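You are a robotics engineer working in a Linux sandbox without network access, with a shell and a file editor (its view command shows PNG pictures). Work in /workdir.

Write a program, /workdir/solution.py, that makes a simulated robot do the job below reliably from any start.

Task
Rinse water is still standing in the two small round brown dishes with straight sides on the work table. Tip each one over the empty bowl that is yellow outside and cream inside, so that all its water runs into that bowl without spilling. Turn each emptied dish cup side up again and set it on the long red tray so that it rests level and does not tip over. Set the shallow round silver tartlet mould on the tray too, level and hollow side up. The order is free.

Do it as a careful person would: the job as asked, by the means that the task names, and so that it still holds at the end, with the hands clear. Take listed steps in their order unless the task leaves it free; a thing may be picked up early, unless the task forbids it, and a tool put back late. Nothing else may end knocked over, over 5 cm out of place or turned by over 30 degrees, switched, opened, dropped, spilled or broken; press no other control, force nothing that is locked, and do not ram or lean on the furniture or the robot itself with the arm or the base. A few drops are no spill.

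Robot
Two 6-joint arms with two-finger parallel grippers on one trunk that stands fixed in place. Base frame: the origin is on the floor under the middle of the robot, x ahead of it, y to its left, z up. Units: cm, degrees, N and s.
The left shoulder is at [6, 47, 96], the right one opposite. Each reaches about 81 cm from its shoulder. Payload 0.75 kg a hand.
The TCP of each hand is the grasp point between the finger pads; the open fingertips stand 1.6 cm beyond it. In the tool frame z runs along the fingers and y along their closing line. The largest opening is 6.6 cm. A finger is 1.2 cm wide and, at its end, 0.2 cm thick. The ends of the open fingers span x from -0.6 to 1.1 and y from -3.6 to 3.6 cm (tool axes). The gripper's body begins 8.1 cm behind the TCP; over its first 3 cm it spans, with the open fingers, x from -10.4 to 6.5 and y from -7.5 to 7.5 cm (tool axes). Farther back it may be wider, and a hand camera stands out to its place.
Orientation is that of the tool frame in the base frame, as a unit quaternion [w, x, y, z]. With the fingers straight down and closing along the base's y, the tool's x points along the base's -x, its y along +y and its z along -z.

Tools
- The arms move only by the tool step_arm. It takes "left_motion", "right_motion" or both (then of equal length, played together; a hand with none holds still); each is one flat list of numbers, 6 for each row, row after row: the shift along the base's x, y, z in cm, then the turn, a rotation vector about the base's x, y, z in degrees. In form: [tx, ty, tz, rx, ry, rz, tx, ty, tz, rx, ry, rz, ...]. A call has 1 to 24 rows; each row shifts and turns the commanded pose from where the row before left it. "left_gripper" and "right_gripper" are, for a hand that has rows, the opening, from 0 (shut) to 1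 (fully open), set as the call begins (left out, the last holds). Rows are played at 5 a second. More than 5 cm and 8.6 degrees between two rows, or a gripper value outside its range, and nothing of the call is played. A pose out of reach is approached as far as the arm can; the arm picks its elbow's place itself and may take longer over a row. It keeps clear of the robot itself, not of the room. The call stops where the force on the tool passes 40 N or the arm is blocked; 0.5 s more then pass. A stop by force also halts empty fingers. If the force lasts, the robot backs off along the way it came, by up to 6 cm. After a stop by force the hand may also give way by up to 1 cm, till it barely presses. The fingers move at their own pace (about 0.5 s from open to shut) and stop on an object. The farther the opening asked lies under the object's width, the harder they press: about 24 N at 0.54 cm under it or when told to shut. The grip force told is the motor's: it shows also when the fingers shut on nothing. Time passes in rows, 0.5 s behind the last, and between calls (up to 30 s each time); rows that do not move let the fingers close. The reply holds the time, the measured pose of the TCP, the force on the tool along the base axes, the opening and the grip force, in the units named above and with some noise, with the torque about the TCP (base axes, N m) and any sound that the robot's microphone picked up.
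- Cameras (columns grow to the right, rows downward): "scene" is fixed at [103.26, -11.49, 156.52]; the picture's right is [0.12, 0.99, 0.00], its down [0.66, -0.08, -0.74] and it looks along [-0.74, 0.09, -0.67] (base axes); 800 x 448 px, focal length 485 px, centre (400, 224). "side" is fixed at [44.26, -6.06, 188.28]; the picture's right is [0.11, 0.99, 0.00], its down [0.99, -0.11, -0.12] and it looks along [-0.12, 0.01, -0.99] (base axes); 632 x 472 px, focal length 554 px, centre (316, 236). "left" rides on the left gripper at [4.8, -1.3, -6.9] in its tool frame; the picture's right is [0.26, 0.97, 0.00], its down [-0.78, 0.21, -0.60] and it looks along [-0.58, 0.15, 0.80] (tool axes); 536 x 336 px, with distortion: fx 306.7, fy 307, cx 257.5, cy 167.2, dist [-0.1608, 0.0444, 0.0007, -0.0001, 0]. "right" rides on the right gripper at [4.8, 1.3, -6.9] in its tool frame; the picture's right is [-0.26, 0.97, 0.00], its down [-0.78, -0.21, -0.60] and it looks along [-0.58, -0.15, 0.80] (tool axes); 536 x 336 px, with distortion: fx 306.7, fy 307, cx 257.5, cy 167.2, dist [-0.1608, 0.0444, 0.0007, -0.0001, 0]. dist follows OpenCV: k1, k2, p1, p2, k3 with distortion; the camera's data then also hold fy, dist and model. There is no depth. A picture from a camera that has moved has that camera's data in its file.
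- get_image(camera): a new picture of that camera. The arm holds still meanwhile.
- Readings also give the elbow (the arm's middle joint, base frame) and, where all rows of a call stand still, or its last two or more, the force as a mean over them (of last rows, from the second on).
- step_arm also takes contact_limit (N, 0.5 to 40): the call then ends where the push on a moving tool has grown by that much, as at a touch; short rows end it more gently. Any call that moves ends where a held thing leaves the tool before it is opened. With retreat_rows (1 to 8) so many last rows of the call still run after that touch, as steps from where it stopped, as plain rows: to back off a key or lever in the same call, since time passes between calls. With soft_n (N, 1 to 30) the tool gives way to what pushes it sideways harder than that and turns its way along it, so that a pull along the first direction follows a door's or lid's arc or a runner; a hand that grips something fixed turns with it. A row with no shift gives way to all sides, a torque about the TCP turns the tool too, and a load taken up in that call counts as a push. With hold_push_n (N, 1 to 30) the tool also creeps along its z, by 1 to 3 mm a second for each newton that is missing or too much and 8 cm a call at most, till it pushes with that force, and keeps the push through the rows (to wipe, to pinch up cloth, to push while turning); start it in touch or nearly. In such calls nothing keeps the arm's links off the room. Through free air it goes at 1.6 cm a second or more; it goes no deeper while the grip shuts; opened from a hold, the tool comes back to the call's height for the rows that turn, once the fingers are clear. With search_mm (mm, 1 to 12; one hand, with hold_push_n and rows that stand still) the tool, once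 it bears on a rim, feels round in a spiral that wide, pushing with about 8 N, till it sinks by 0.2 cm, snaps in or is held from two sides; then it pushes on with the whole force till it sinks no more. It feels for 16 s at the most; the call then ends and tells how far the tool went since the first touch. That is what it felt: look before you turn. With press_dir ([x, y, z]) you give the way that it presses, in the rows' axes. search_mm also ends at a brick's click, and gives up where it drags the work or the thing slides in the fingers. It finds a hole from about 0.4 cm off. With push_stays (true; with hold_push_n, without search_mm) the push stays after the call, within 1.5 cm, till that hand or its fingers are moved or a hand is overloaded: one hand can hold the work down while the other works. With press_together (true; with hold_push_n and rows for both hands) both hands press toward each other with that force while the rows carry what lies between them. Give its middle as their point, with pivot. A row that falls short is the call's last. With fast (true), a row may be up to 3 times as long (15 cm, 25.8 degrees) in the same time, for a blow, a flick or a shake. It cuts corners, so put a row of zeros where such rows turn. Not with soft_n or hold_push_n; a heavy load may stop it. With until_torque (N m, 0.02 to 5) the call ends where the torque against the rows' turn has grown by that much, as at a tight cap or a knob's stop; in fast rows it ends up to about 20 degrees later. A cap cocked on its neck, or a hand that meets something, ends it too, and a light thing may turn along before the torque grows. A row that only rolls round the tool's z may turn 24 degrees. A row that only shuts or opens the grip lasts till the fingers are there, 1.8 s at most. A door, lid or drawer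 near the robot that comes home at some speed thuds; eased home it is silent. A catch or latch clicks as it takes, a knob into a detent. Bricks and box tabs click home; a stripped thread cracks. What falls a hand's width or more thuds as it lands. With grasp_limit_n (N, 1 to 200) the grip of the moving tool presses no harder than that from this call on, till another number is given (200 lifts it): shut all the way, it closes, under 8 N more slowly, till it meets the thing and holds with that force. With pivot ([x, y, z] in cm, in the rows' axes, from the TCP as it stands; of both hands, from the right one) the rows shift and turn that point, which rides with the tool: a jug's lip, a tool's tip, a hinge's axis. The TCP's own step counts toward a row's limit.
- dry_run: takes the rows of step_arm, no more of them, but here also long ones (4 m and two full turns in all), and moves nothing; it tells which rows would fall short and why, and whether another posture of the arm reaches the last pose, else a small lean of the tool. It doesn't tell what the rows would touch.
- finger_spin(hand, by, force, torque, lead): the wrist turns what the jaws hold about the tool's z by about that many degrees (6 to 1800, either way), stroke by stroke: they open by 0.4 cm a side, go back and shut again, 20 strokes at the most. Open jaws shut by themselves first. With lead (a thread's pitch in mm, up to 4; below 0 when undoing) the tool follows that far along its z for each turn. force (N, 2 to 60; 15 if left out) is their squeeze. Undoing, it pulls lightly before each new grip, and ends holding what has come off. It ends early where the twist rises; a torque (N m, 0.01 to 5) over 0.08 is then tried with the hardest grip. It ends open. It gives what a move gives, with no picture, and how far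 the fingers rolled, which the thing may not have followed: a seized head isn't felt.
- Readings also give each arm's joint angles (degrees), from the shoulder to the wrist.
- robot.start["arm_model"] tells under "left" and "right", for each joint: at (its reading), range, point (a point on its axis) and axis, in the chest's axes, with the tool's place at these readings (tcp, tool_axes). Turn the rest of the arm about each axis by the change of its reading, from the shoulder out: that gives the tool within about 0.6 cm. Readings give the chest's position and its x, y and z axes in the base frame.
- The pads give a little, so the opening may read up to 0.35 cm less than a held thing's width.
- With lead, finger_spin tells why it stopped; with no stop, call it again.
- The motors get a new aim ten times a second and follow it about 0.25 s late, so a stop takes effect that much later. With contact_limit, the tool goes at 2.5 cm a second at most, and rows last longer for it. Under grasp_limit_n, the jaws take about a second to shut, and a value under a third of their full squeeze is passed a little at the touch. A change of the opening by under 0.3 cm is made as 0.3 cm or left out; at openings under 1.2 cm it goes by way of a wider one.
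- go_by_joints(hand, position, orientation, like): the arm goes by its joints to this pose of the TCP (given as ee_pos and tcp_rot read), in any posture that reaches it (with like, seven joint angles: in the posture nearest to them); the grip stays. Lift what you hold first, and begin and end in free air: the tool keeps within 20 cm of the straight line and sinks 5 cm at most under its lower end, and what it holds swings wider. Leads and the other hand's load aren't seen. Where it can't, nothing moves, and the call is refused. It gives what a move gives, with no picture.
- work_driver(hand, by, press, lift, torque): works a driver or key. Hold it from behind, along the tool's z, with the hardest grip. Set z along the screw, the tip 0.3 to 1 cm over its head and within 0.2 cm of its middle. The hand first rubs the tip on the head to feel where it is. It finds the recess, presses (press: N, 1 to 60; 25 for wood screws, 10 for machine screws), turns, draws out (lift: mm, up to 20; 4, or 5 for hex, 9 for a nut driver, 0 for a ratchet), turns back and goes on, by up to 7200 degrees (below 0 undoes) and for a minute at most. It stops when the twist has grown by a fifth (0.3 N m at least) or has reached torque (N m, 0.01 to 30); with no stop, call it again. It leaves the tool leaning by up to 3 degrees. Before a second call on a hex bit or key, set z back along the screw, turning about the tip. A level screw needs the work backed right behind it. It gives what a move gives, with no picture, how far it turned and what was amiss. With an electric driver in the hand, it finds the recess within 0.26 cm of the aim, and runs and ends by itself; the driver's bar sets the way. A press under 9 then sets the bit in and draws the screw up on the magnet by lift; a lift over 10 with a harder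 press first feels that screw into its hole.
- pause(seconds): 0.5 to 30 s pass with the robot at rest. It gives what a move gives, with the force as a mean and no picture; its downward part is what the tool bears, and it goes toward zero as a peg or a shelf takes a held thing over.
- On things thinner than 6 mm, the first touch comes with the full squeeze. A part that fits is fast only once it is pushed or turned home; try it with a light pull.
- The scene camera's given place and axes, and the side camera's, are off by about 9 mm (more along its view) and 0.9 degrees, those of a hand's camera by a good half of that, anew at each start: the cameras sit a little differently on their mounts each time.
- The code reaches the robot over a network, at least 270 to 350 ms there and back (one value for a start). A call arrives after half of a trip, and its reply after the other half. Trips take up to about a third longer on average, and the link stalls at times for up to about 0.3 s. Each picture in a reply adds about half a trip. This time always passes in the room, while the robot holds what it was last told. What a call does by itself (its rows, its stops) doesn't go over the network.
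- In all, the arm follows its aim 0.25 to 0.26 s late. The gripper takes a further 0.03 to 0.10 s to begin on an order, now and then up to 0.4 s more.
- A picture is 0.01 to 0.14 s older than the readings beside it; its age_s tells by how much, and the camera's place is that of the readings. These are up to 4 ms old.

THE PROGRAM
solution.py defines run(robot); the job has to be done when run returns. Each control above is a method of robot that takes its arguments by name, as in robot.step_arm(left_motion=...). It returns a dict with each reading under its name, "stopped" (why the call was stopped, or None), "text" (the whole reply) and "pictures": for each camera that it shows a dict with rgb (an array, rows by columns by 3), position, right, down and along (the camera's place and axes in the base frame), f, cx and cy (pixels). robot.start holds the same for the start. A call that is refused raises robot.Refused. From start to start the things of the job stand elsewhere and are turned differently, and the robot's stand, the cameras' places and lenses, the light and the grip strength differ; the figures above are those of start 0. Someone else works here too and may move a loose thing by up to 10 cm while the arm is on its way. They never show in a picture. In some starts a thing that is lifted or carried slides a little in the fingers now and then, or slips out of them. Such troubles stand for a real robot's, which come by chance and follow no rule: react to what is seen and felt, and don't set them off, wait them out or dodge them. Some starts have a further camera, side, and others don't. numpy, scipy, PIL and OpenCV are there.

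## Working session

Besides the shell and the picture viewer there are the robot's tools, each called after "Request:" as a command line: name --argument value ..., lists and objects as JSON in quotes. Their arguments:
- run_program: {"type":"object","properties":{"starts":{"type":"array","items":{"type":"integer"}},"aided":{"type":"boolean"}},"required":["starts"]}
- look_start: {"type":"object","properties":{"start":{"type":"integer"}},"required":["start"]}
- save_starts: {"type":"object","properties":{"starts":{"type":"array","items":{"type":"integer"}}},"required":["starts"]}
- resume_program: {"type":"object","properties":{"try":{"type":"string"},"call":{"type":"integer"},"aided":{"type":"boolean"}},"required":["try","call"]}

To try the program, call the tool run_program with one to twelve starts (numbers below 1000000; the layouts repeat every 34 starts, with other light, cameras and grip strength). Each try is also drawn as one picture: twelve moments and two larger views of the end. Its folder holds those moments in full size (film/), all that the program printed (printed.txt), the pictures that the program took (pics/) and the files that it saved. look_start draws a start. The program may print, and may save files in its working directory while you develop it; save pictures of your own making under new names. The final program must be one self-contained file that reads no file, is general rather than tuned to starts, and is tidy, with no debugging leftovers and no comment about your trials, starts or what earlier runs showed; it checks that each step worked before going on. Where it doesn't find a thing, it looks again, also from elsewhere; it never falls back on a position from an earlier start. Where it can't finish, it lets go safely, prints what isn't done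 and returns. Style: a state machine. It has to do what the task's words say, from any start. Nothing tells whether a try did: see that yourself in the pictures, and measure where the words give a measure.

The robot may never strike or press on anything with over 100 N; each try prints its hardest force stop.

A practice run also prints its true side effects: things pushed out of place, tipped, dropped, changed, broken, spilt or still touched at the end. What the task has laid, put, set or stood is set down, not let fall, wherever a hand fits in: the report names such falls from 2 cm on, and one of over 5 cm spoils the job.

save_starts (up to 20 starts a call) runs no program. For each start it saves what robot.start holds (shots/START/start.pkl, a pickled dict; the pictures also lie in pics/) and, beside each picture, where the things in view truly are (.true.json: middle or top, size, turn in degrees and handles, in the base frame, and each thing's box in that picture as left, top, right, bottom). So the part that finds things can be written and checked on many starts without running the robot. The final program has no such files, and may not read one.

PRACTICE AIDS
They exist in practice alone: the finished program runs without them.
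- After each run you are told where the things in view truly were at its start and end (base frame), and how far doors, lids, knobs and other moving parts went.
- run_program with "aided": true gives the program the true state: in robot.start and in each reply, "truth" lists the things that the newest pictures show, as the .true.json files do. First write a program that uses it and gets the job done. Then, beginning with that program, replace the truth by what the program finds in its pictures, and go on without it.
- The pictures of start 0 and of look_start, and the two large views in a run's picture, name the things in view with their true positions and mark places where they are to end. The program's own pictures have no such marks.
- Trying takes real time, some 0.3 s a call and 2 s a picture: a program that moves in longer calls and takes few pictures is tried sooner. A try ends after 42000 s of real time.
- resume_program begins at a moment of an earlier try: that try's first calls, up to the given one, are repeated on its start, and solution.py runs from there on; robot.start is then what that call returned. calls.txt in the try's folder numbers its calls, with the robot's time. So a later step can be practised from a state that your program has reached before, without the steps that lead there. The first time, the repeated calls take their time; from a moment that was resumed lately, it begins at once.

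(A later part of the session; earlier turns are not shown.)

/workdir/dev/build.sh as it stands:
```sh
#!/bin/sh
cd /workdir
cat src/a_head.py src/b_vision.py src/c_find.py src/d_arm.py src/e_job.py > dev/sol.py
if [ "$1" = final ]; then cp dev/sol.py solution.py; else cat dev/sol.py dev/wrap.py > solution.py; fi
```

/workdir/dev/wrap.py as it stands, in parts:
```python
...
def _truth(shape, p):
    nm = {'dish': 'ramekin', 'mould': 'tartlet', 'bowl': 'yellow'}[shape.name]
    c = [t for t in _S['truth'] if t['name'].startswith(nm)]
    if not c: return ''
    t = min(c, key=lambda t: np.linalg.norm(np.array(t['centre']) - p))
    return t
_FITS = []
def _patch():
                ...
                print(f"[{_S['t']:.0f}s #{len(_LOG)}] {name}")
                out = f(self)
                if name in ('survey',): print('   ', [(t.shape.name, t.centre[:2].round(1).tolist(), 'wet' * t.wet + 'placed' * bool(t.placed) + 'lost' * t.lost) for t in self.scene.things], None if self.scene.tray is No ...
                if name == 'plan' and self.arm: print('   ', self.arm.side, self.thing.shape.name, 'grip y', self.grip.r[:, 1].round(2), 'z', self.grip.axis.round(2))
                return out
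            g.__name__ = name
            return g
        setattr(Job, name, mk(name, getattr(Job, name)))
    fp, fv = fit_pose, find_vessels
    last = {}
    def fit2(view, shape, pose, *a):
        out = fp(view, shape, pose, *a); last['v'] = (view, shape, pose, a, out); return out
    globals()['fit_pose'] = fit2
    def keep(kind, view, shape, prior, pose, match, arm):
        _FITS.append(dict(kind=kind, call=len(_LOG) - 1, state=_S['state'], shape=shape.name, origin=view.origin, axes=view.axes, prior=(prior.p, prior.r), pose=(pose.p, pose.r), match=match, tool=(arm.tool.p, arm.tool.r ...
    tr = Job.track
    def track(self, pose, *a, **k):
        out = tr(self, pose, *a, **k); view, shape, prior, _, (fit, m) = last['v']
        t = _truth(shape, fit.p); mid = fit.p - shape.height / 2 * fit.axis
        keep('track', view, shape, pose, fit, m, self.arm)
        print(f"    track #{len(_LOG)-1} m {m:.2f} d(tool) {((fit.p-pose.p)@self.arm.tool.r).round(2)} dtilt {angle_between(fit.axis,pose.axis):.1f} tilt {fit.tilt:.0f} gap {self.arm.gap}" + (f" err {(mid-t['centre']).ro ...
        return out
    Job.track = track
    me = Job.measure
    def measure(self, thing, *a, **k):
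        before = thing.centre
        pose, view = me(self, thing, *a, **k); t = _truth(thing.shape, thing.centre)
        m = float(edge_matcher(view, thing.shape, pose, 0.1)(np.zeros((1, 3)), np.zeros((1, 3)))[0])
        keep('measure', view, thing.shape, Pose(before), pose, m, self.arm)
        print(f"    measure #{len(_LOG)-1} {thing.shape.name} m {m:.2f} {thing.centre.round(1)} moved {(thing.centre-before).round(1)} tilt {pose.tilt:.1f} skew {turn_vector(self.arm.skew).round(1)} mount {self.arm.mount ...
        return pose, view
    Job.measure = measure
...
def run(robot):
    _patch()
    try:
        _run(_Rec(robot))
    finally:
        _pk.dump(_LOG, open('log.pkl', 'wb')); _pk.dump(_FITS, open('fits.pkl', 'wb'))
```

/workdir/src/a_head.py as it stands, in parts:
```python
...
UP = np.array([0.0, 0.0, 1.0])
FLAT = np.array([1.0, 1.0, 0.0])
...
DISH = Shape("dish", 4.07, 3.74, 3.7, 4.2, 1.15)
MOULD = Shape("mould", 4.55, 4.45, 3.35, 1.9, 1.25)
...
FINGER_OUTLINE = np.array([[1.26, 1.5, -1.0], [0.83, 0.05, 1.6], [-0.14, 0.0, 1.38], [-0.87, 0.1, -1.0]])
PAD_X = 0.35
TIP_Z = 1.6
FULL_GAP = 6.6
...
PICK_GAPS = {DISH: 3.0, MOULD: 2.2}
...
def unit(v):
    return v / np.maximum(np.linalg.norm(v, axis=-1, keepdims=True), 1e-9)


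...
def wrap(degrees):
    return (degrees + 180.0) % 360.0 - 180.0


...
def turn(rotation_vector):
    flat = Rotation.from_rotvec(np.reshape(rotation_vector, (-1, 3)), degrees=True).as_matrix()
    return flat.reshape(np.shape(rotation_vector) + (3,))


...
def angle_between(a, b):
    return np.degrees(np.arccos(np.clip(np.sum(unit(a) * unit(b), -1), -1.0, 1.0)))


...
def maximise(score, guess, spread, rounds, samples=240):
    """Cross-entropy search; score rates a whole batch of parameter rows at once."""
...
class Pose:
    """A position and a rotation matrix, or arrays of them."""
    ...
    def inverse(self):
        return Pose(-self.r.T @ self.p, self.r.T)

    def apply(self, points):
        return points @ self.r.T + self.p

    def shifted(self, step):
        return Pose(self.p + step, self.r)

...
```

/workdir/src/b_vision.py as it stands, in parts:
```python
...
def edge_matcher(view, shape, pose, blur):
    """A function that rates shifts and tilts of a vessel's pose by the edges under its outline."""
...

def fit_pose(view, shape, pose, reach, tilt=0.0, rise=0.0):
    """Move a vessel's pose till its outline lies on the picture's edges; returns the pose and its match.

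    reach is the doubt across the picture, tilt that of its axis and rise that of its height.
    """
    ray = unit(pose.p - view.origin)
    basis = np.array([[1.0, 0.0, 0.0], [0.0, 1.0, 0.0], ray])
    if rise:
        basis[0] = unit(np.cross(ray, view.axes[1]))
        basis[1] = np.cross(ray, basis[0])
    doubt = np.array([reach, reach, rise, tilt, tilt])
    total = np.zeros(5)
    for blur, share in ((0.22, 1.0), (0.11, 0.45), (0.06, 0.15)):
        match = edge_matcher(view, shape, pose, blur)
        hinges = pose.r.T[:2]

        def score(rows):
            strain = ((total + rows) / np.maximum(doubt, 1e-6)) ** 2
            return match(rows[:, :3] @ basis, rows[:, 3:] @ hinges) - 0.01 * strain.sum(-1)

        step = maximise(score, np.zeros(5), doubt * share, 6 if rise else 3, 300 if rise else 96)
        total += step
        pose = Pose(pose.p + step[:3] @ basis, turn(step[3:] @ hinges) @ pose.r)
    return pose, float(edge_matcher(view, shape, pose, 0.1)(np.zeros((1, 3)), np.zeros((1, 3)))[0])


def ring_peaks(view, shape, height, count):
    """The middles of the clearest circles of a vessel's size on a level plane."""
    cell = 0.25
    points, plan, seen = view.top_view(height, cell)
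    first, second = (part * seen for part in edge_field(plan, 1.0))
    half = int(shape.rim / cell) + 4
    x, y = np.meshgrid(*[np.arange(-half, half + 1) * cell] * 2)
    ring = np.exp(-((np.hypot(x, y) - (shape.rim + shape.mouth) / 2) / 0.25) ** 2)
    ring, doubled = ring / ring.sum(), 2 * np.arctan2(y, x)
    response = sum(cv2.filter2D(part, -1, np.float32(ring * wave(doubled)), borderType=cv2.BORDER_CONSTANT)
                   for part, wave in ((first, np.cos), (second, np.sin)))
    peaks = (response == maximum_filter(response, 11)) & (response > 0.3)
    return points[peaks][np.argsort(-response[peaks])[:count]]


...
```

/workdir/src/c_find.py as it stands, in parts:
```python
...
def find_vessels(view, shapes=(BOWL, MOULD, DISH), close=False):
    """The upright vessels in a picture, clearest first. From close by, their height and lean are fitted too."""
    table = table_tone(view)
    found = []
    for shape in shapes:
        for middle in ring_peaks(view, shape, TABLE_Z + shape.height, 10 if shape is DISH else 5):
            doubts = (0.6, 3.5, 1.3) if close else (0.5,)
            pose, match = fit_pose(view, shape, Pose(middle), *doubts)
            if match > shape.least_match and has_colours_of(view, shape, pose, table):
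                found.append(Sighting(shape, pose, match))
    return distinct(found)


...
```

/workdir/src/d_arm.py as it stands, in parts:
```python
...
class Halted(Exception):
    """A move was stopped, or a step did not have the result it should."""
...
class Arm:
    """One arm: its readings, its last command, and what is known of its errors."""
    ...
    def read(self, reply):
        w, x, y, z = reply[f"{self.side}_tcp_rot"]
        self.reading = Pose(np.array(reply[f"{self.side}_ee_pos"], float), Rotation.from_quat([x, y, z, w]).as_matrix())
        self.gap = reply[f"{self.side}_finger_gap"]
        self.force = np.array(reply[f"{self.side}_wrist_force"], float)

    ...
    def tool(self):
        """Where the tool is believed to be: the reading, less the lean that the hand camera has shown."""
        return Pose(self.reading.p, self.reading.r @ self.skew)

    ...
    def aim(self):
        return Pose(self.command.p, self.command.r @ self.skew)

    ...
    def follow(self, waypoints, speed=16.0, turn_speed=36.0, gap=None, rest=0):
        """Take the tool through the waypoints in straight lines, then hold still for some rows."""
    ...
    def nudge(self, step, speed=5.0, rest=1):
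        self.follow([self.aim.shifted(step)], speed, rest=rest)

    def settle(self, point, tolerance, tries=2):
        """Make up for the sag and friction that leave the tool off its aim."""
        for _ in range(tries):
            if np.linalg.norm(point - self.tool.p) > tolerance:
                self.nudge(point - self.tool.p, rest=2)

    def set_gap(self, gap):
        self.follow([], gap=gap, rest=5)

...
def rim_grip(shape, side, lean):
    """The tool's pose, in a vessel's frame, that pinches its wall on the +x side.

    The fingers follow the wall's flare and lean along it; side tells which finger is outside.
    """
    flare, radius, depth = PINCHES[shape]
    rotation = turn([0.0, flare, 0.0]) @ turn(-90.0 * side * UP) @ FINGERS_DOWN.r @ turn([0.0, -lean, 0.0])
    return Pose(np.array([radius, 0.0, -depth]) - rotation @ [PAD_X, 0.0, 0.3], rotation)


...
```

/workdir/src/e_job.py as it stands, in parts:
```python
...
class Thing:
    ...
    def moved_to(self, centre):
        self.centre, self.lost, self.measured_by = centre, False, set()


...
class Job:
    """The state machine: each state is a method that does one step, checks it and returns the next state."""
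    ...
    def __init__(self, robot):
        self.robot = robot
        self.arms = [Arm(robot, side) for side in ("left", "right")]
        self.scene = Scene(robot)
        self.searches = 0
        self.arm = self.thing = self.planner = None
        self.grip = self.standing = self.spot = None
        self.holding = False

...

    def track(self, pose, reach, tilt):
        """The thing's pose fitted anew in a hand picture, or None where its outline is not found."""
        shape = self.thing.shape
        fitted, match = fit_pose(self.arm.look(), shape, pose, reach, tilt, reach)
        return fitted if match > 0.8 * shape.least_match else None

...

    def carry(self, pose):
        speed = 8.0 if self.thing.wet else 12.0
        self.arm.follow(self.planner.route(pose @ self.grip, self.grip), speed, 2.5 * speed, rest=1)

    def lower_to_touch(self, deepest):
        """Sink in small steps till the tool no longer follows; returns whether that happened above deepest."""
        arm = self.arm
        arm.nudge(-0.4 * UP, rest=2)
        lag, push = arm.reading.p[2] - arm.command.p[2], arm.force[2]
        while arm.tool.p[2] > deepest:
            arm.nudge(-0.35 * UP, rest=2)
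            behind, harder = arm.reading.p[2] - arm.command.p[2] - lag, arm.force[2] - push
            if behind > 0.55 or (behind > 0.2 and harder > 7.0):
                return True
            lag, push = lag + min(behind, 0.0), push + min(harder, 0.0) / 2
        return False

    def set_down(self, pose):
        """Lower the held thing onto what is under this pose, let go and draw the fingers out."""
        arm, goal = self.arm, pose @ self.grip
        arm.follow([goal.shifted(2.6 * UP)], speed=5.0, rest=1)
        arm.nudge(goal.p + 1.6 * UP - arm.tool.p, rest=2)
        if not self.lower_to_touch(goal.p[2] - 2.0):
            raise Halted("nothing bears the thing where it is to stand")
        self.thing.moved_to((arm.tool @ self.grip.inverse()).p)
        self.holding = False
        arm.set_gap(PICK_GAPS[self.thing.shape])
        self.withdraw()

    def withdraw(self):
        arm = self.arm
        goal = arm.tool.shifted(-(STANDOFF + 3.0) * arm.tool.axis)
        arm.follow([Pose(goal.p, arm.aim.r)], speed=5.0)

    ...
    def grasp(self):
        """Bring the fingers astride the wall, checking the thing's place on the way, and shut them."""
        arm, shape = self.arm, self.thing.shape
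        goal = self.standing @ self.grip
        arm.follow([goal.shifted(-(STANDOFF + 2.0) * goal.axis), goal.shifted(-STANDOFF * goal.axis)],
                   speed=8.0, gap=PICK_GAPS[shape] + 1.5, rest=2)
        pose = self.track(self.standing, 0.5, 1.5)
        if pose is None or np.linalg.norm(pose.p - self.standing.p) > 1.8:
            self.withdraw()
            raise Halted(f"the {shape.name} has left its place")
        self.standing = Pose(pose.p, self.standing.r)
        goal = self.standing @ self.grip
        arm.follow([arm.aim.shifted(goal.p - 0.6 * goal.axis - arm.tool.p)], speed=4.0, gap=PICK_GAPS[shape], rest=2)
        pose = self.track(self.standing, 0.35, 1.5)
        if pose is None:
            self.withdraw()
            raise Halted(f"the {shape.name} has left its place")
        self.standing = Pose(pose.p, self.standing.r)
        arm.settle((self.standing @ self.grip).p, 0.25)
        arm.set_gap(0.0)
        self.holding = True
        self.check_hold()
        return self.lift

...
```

View /workdir/view/f.jpg

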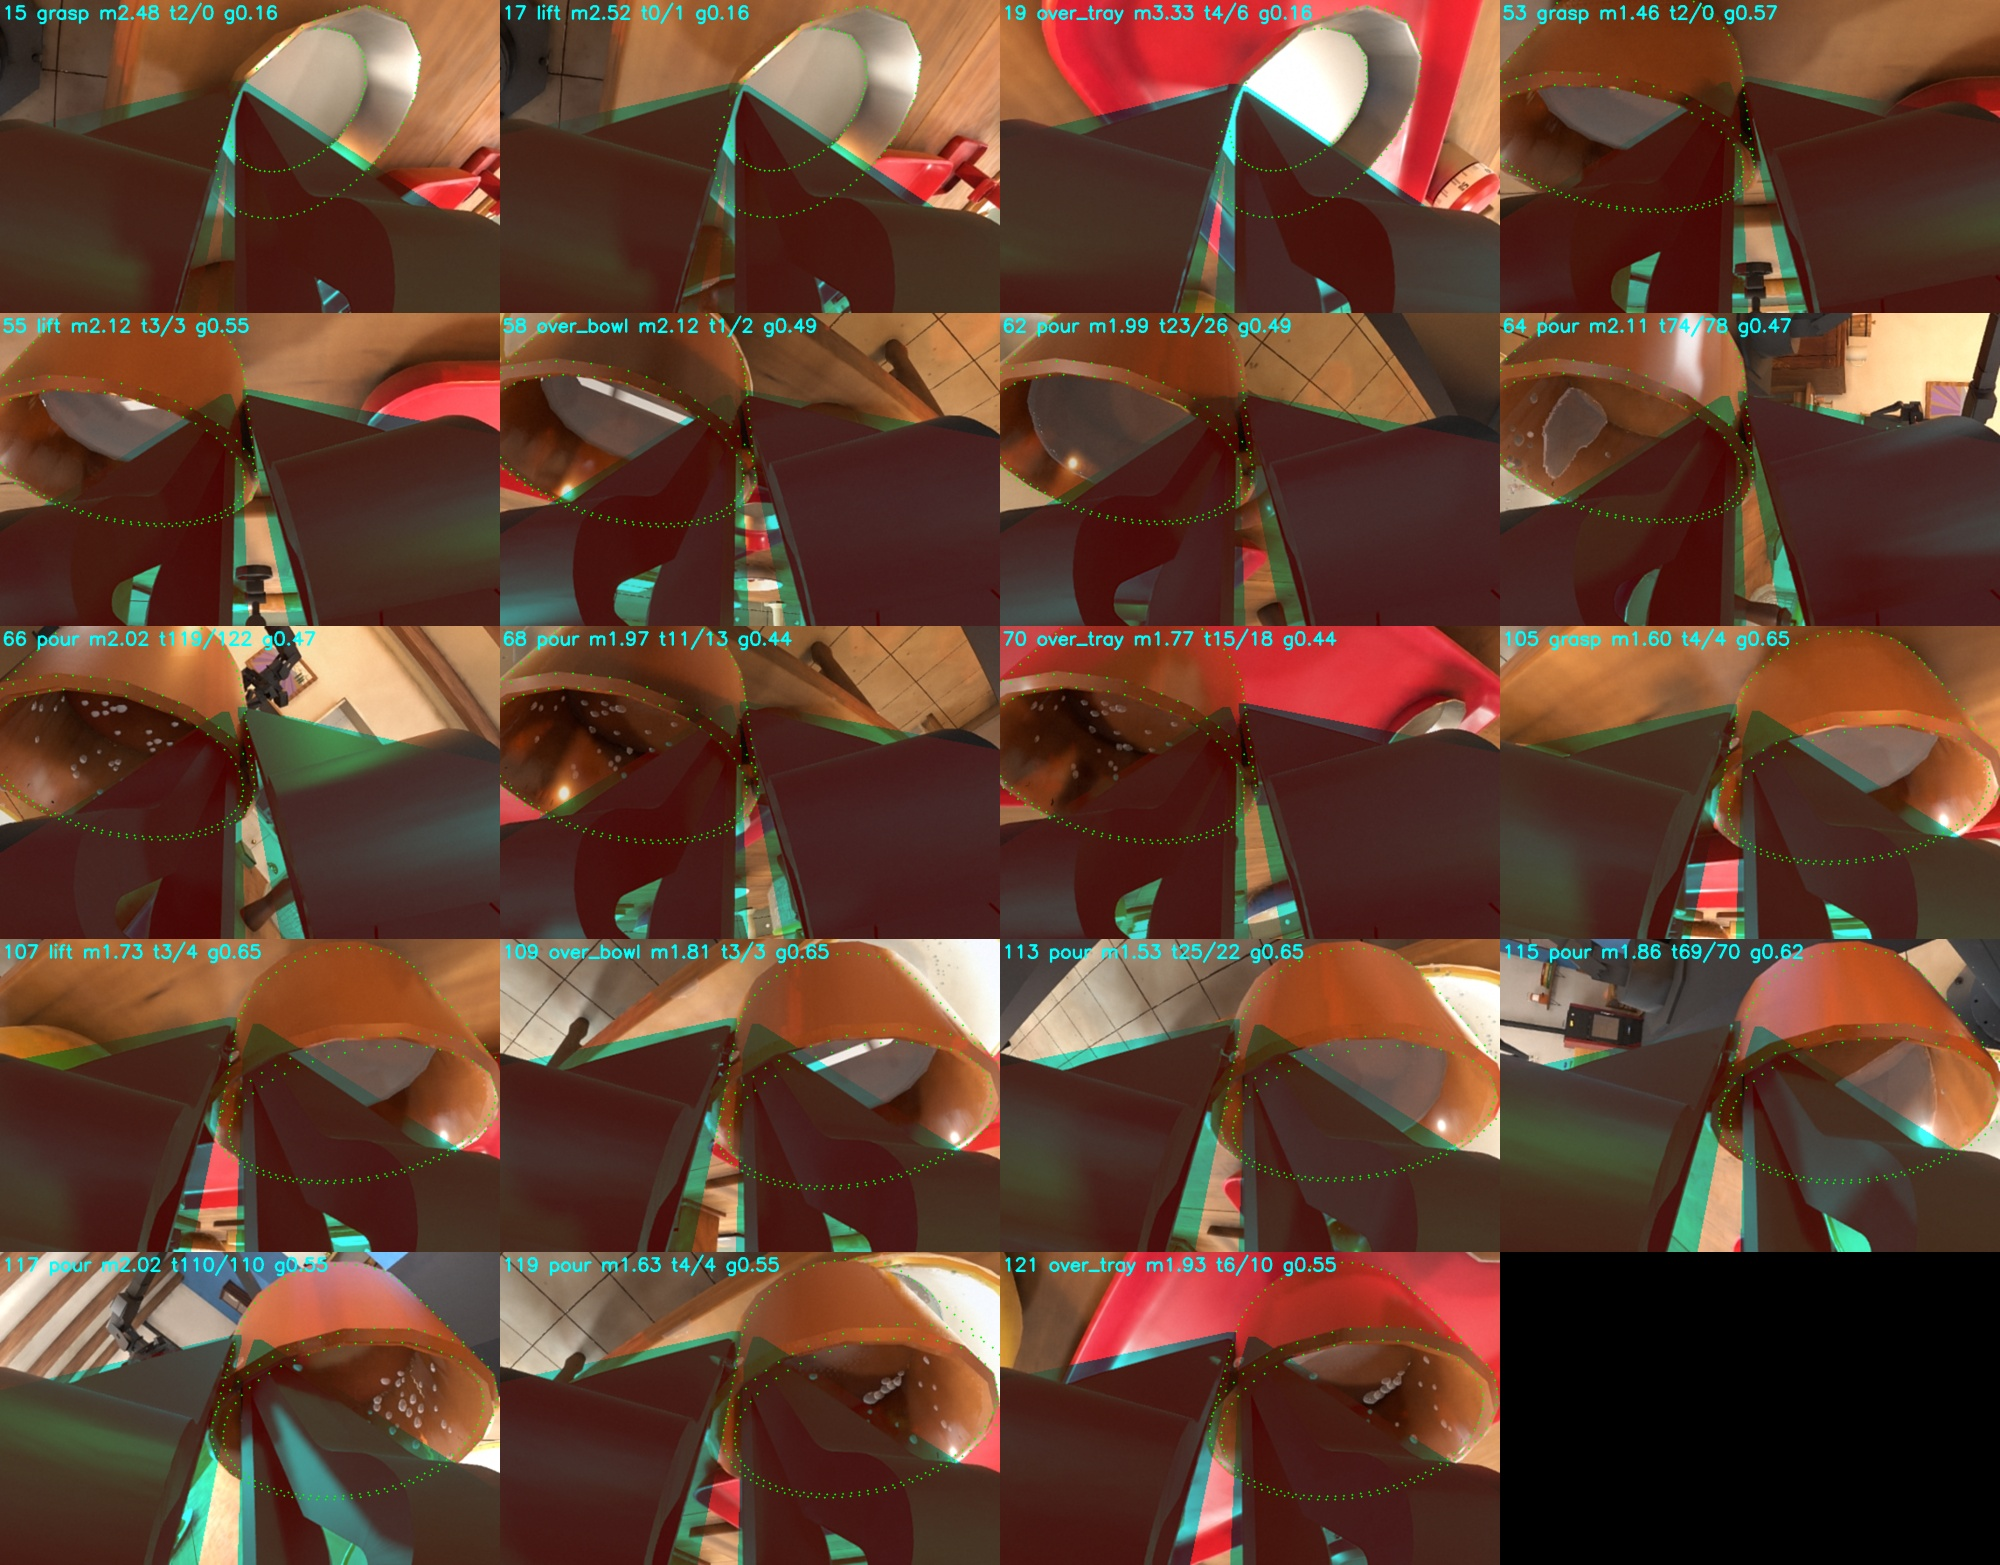

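```bash
cd /workdir && export OMP_NUM_THREADS=1 OPENBLAS_NUM_THREADS=1 && python - <<'E'
p='src/b_vision.py'; s=open(p).read()
a=s.index("def fit_pose("); b=s.index("def ring_peaks(")
s=s[:a]+'''def fit_pose(view, shape, pose, shifts, turns=(), pivot=None):
    """Move a vessel's pose till its outline lies on the picture's edges; returns the pose and its match.

    shifts and turns (about the pivot) are the ways in which the pose is in doubt, each as long as the doubt.
    """
    count, turns = len(shifts), np.reshape(turns, (-1, 3))
    pivot = pose.p if pivot is None else pivot
    total = np.zeros(count + len(turns))
    for blur, share in ((0.22, 1.0), (0.11, 0.45), (0.06, 0.17)):
        match = edge_matcher(view, shape, pose, blur)

        def score(rows):
            tilts = rows[:, count:] @ turns
            moves = rows[:, :count] @ shifts + np.cross(np.radians(tilts), pose.p - pivot)
            return match(moves, tilts) - 0.015 * ((total + rows) ** 2).sum(-1)

        step = maximise(score, 0 * total, share + 0 * total, *((6, 320) if len(turns) else (3, 96)))
        total += step
        shift, rotation = step[:count] @ shifts, turn(step[count:] @ turns)
        pose, pivot = Pose(pivot + shift + rotation @ (pose.p - pivot), rotation @ pose.r), pivot + shift
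    return pose, float(edge_matcher(view, shape, pose, 0.1)(np.zeros((1, 3)), np.zeros((1, 3)))[0])


def fit_standing(view, shape, pose, across, along, tilt):
    """Fit a vessel that is in doubt across the line of sight, along it and in its lean."""
    ray = unit(pose.p - view.origin)
    right = unit(np.cross(ray, view.axes[1]))
    return fit_pose(view, shape, pose, np.array([across * right, across * np.cross(ray, right), along * ray]),
                    tilt * pose.r.T[:2])


def fit_pinched(view, shape, pose, tool):
    """Fit a vessel whose wall stays between the pads: it can only slide along them and swing about them."""
    outward, along_wall, axis = pose.r.T
    turns = [(10.0 if shape is MOULD else 4.0) * along_wall, 7.0 * axis, 10.0 * tool.r[:, 1]]
    return fit_pose(view, shape, pose, np.array([0.6 * axis, 0.1 * outward]), turns, tool.apply(PAD))


'''+s[b:]
open(p,'w').write(s)
p='src/a_head.py'; s=open(p).read()
s=s.replace("PAD_X = 0.35\n","PAD = np.array([0.35, 0.0, 0.3])\n")
open(p,'w').write(s)
p='src/c_find.py'; s=open(p).read()
s=s.replace('''            doubts = (0.6, 3.5, 1.3) if close else (0.5,)
            pose, match = fit_pose(view, shape, Pose(middle), *doubts)
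''','''            if close:
                pose, match = fit_standing(view, shape, Pose(middle), 0.6, 1.3, 3.5)
            else:
                pose, match = fit_pose(view, shape, Pose(middle), 0.5 * np.eye(3)[:2])
''')
open(p,'w').write(s)
p='src/d_arm.py'; s=open(p).read()
s=s.replace("rotation @ [PAD_X, 0.0, 0.3]","rotation @ PAD")
open(p,'w').write(s)
p='src/e_job.py'; s=open(p).read()
a=s.index("    def track("); b=s.index("    def carry(")
s=s[:a]+'''    def track(self, reach):
        """Fit the standing thing anew in a hand picture; it must be about where it was measured."""
        shape = self.thing.shape
        pose, match = fit_standing(self.arm.look(), shape, self.standing, reach, reach, 1.5)
        if match < shape.least_match or np.linalg.norm(pose.p - self.standing.p) > 3.5 * reach:
            self.withdraw()
            raise Halted(f"the {shape.name} has left its place")
        self.standing = Pose(pose.p, self.standing.r)
        return self.standing @ self.grip

    def check_hold(self):
        """Make sure that the thing is still pinched, and measure how it sits in the fingers now."""
        arm, shape = self.arm, self.thing.shape
        view = arm.look()
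        pose, match = fit_pinched(view, shape, arm.tool @ self.first_grip.inverse(), arm.tool)
        if arm.gap > 1.6 or (arm.gap < 0.1 and (shape is DISH or match < 1.5)):
            self.holding = False
            raise Halted(f"the {shape.name} is not in the fingers")
        if match > shape.least_match:
            along_wall = unit(np.cross(pose.axis, arm.tool.apply(PAD) - pose.p))
            frame = Pose(pose.p, np.column_stack([np.cross(along_wall, pose.axis), along_wall, pose.axis]))
            self.grip = frame.inverse() @ arm.tool

'''+s[b:]
a=s.index("    def lower_to_touch("); b=s.index("    def withdraw(")
s=s[:a]+'''    def lower_to_touch(self, deepest):
        """Sink in small steps till the tool no longer follows; returns whether that happened above deepest."""
        arm = self.arm
        heights, pushes = [arm.tool.p[2]], [arm.force[2]]
        while heights[-1] > deepest:
            arm.nudge(-0.35 * UP, rest=2)
            heights.append(arm.tool.p[2])
            pushes.append(arm.force[2])
            if len(heights) > 2 and heights[-3] - heights[-1] < 0.25 and pushes[-1] > max(pushes[-3] + 3.0, 8.0):
                return True
            if len(heights) > 4 and pushes[-1] > np.median(pushes) + 10.0:
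                return True
        return False

    def set_down(self, pose):
        """Lower the held thing onto what is under this pose, let go and draw the fingers out."""
        arm, goal = self.arm, pose @ self.grip
        arm.follow([goal.shifted(3.2 * UP)], speed=5.0, rest=1)
        arm.nudge((goal.p - arm.tool.p) * FLAT - 2.0 * UP, speed=3.0, rest=2)
        if not self.lower_to_touch(goal.p[2] - 2.0):
            raise Halted("nothing bears the thing where it is to stand")
        arm.nudge(0.5 * UP)
        self.thing.moved_to((arm.tool @ self.grip.inverse()).p)
        self.holding = False
        arm.set_gap(PICK_GAPS[self.thing.shape])
        self.withdraw()

'''+s[b:]
a=s.index("        pose = self.track(self.standing, 0.5, 1.5)"); b=s.index("        self.check_hold()\n        return self.lift")
s=s[:a]+'''        goal = self.track(0.5)
        arm.follow([arm.aim.shifted(goal.p - 0.6 * goal.axis - arm.tool.p)], speed=4.0, gap=PICK_GAPS[shape], rest=2)
        arm.settle(self.track(0.35).p, 0.25)
        arm.set_gap(0.0)
        self.holding, self.first_grip = True, self.grip
'''+s[b:]
s=s.replace("self.grip = self.standing = self.spot = None","self.grip = self.first_grip = self.standing = self.spot = None")
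open(p,'w').write(s)

p='dev/wrap.py'; s=open(p).read()
a=s.index("    fp, fv = fit_pose"); b=s.index("    me = Job.measure")
s=s[:a]+'''    cur = {}
    def keep(kind, view, shape, prior, pose, match, arm):
        _FITS.append(dict(kind=kind, call=len(_LOG) - 1, state=_S['state'], shape=shape.name, origin=view.origin, axes=view.axes, prior=(prior.p, prior.r), pose=(pose.p, pose.r), match=match, tool=(arm.tool.p, arm.tool.r), gap=arm.gap, side=arm.side, truth=_truth(shape, pose.p)))
    lk = Arm.look
    def look(self):
        cur['arm'] = self; return lk(self)
    Arm.look = look
    def spy(name, cond):
        f = globals()[name]
        def g(view, shape, pose, *a):
            fit, m = f(view, shape, pose, *a)
            if cond(a):
                arm = cur['arm']; t = _truth(shape, fit.p); mid = fit.p - shape.height / 2 * fit.axis
                keep(name, view, shape, pose, fit, m, arm)
                print(f"    {name} #{len(_LOG)-1} m {m:.2f} d(tool) {((fit.p-pose.p)@arm.tool.r).round(2)} dtilt {angle_between(fit.axis,pose.axis):.1f} tilt {fit.tilt:.0f} gap {arm.gap}" + (f" err {(mid-t['centre']).round(1)} true {t['centre']} {t['tilt']}" if t else ''))
            return fit, m
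        globals()[name] = g
    spy('fit_standing', lambda a: a[2] == 1.5); spy('fit_pinched', lambda a: True)
'''+s[b:]
s=s.replace('''    finally:
''','''    finally:
        for e in _LOG:
            for pic in e[2].get('pictures', {}).values():
                if isinstance(pic.get('rgb'), np.ndarray): pic['rgb'] = np.ascontiguousarray(pic['rgb'])
''')
open(p,'w').write(s)
E
sh dev/build.sh; python -m pyflakes solution.py 2>/dev/null | head; df -h . | tail -1; du -sh runs/008_start0
```

```text
/dev/vda        252G  2.1G   80G   3% /
76M	runs/008_start0
```

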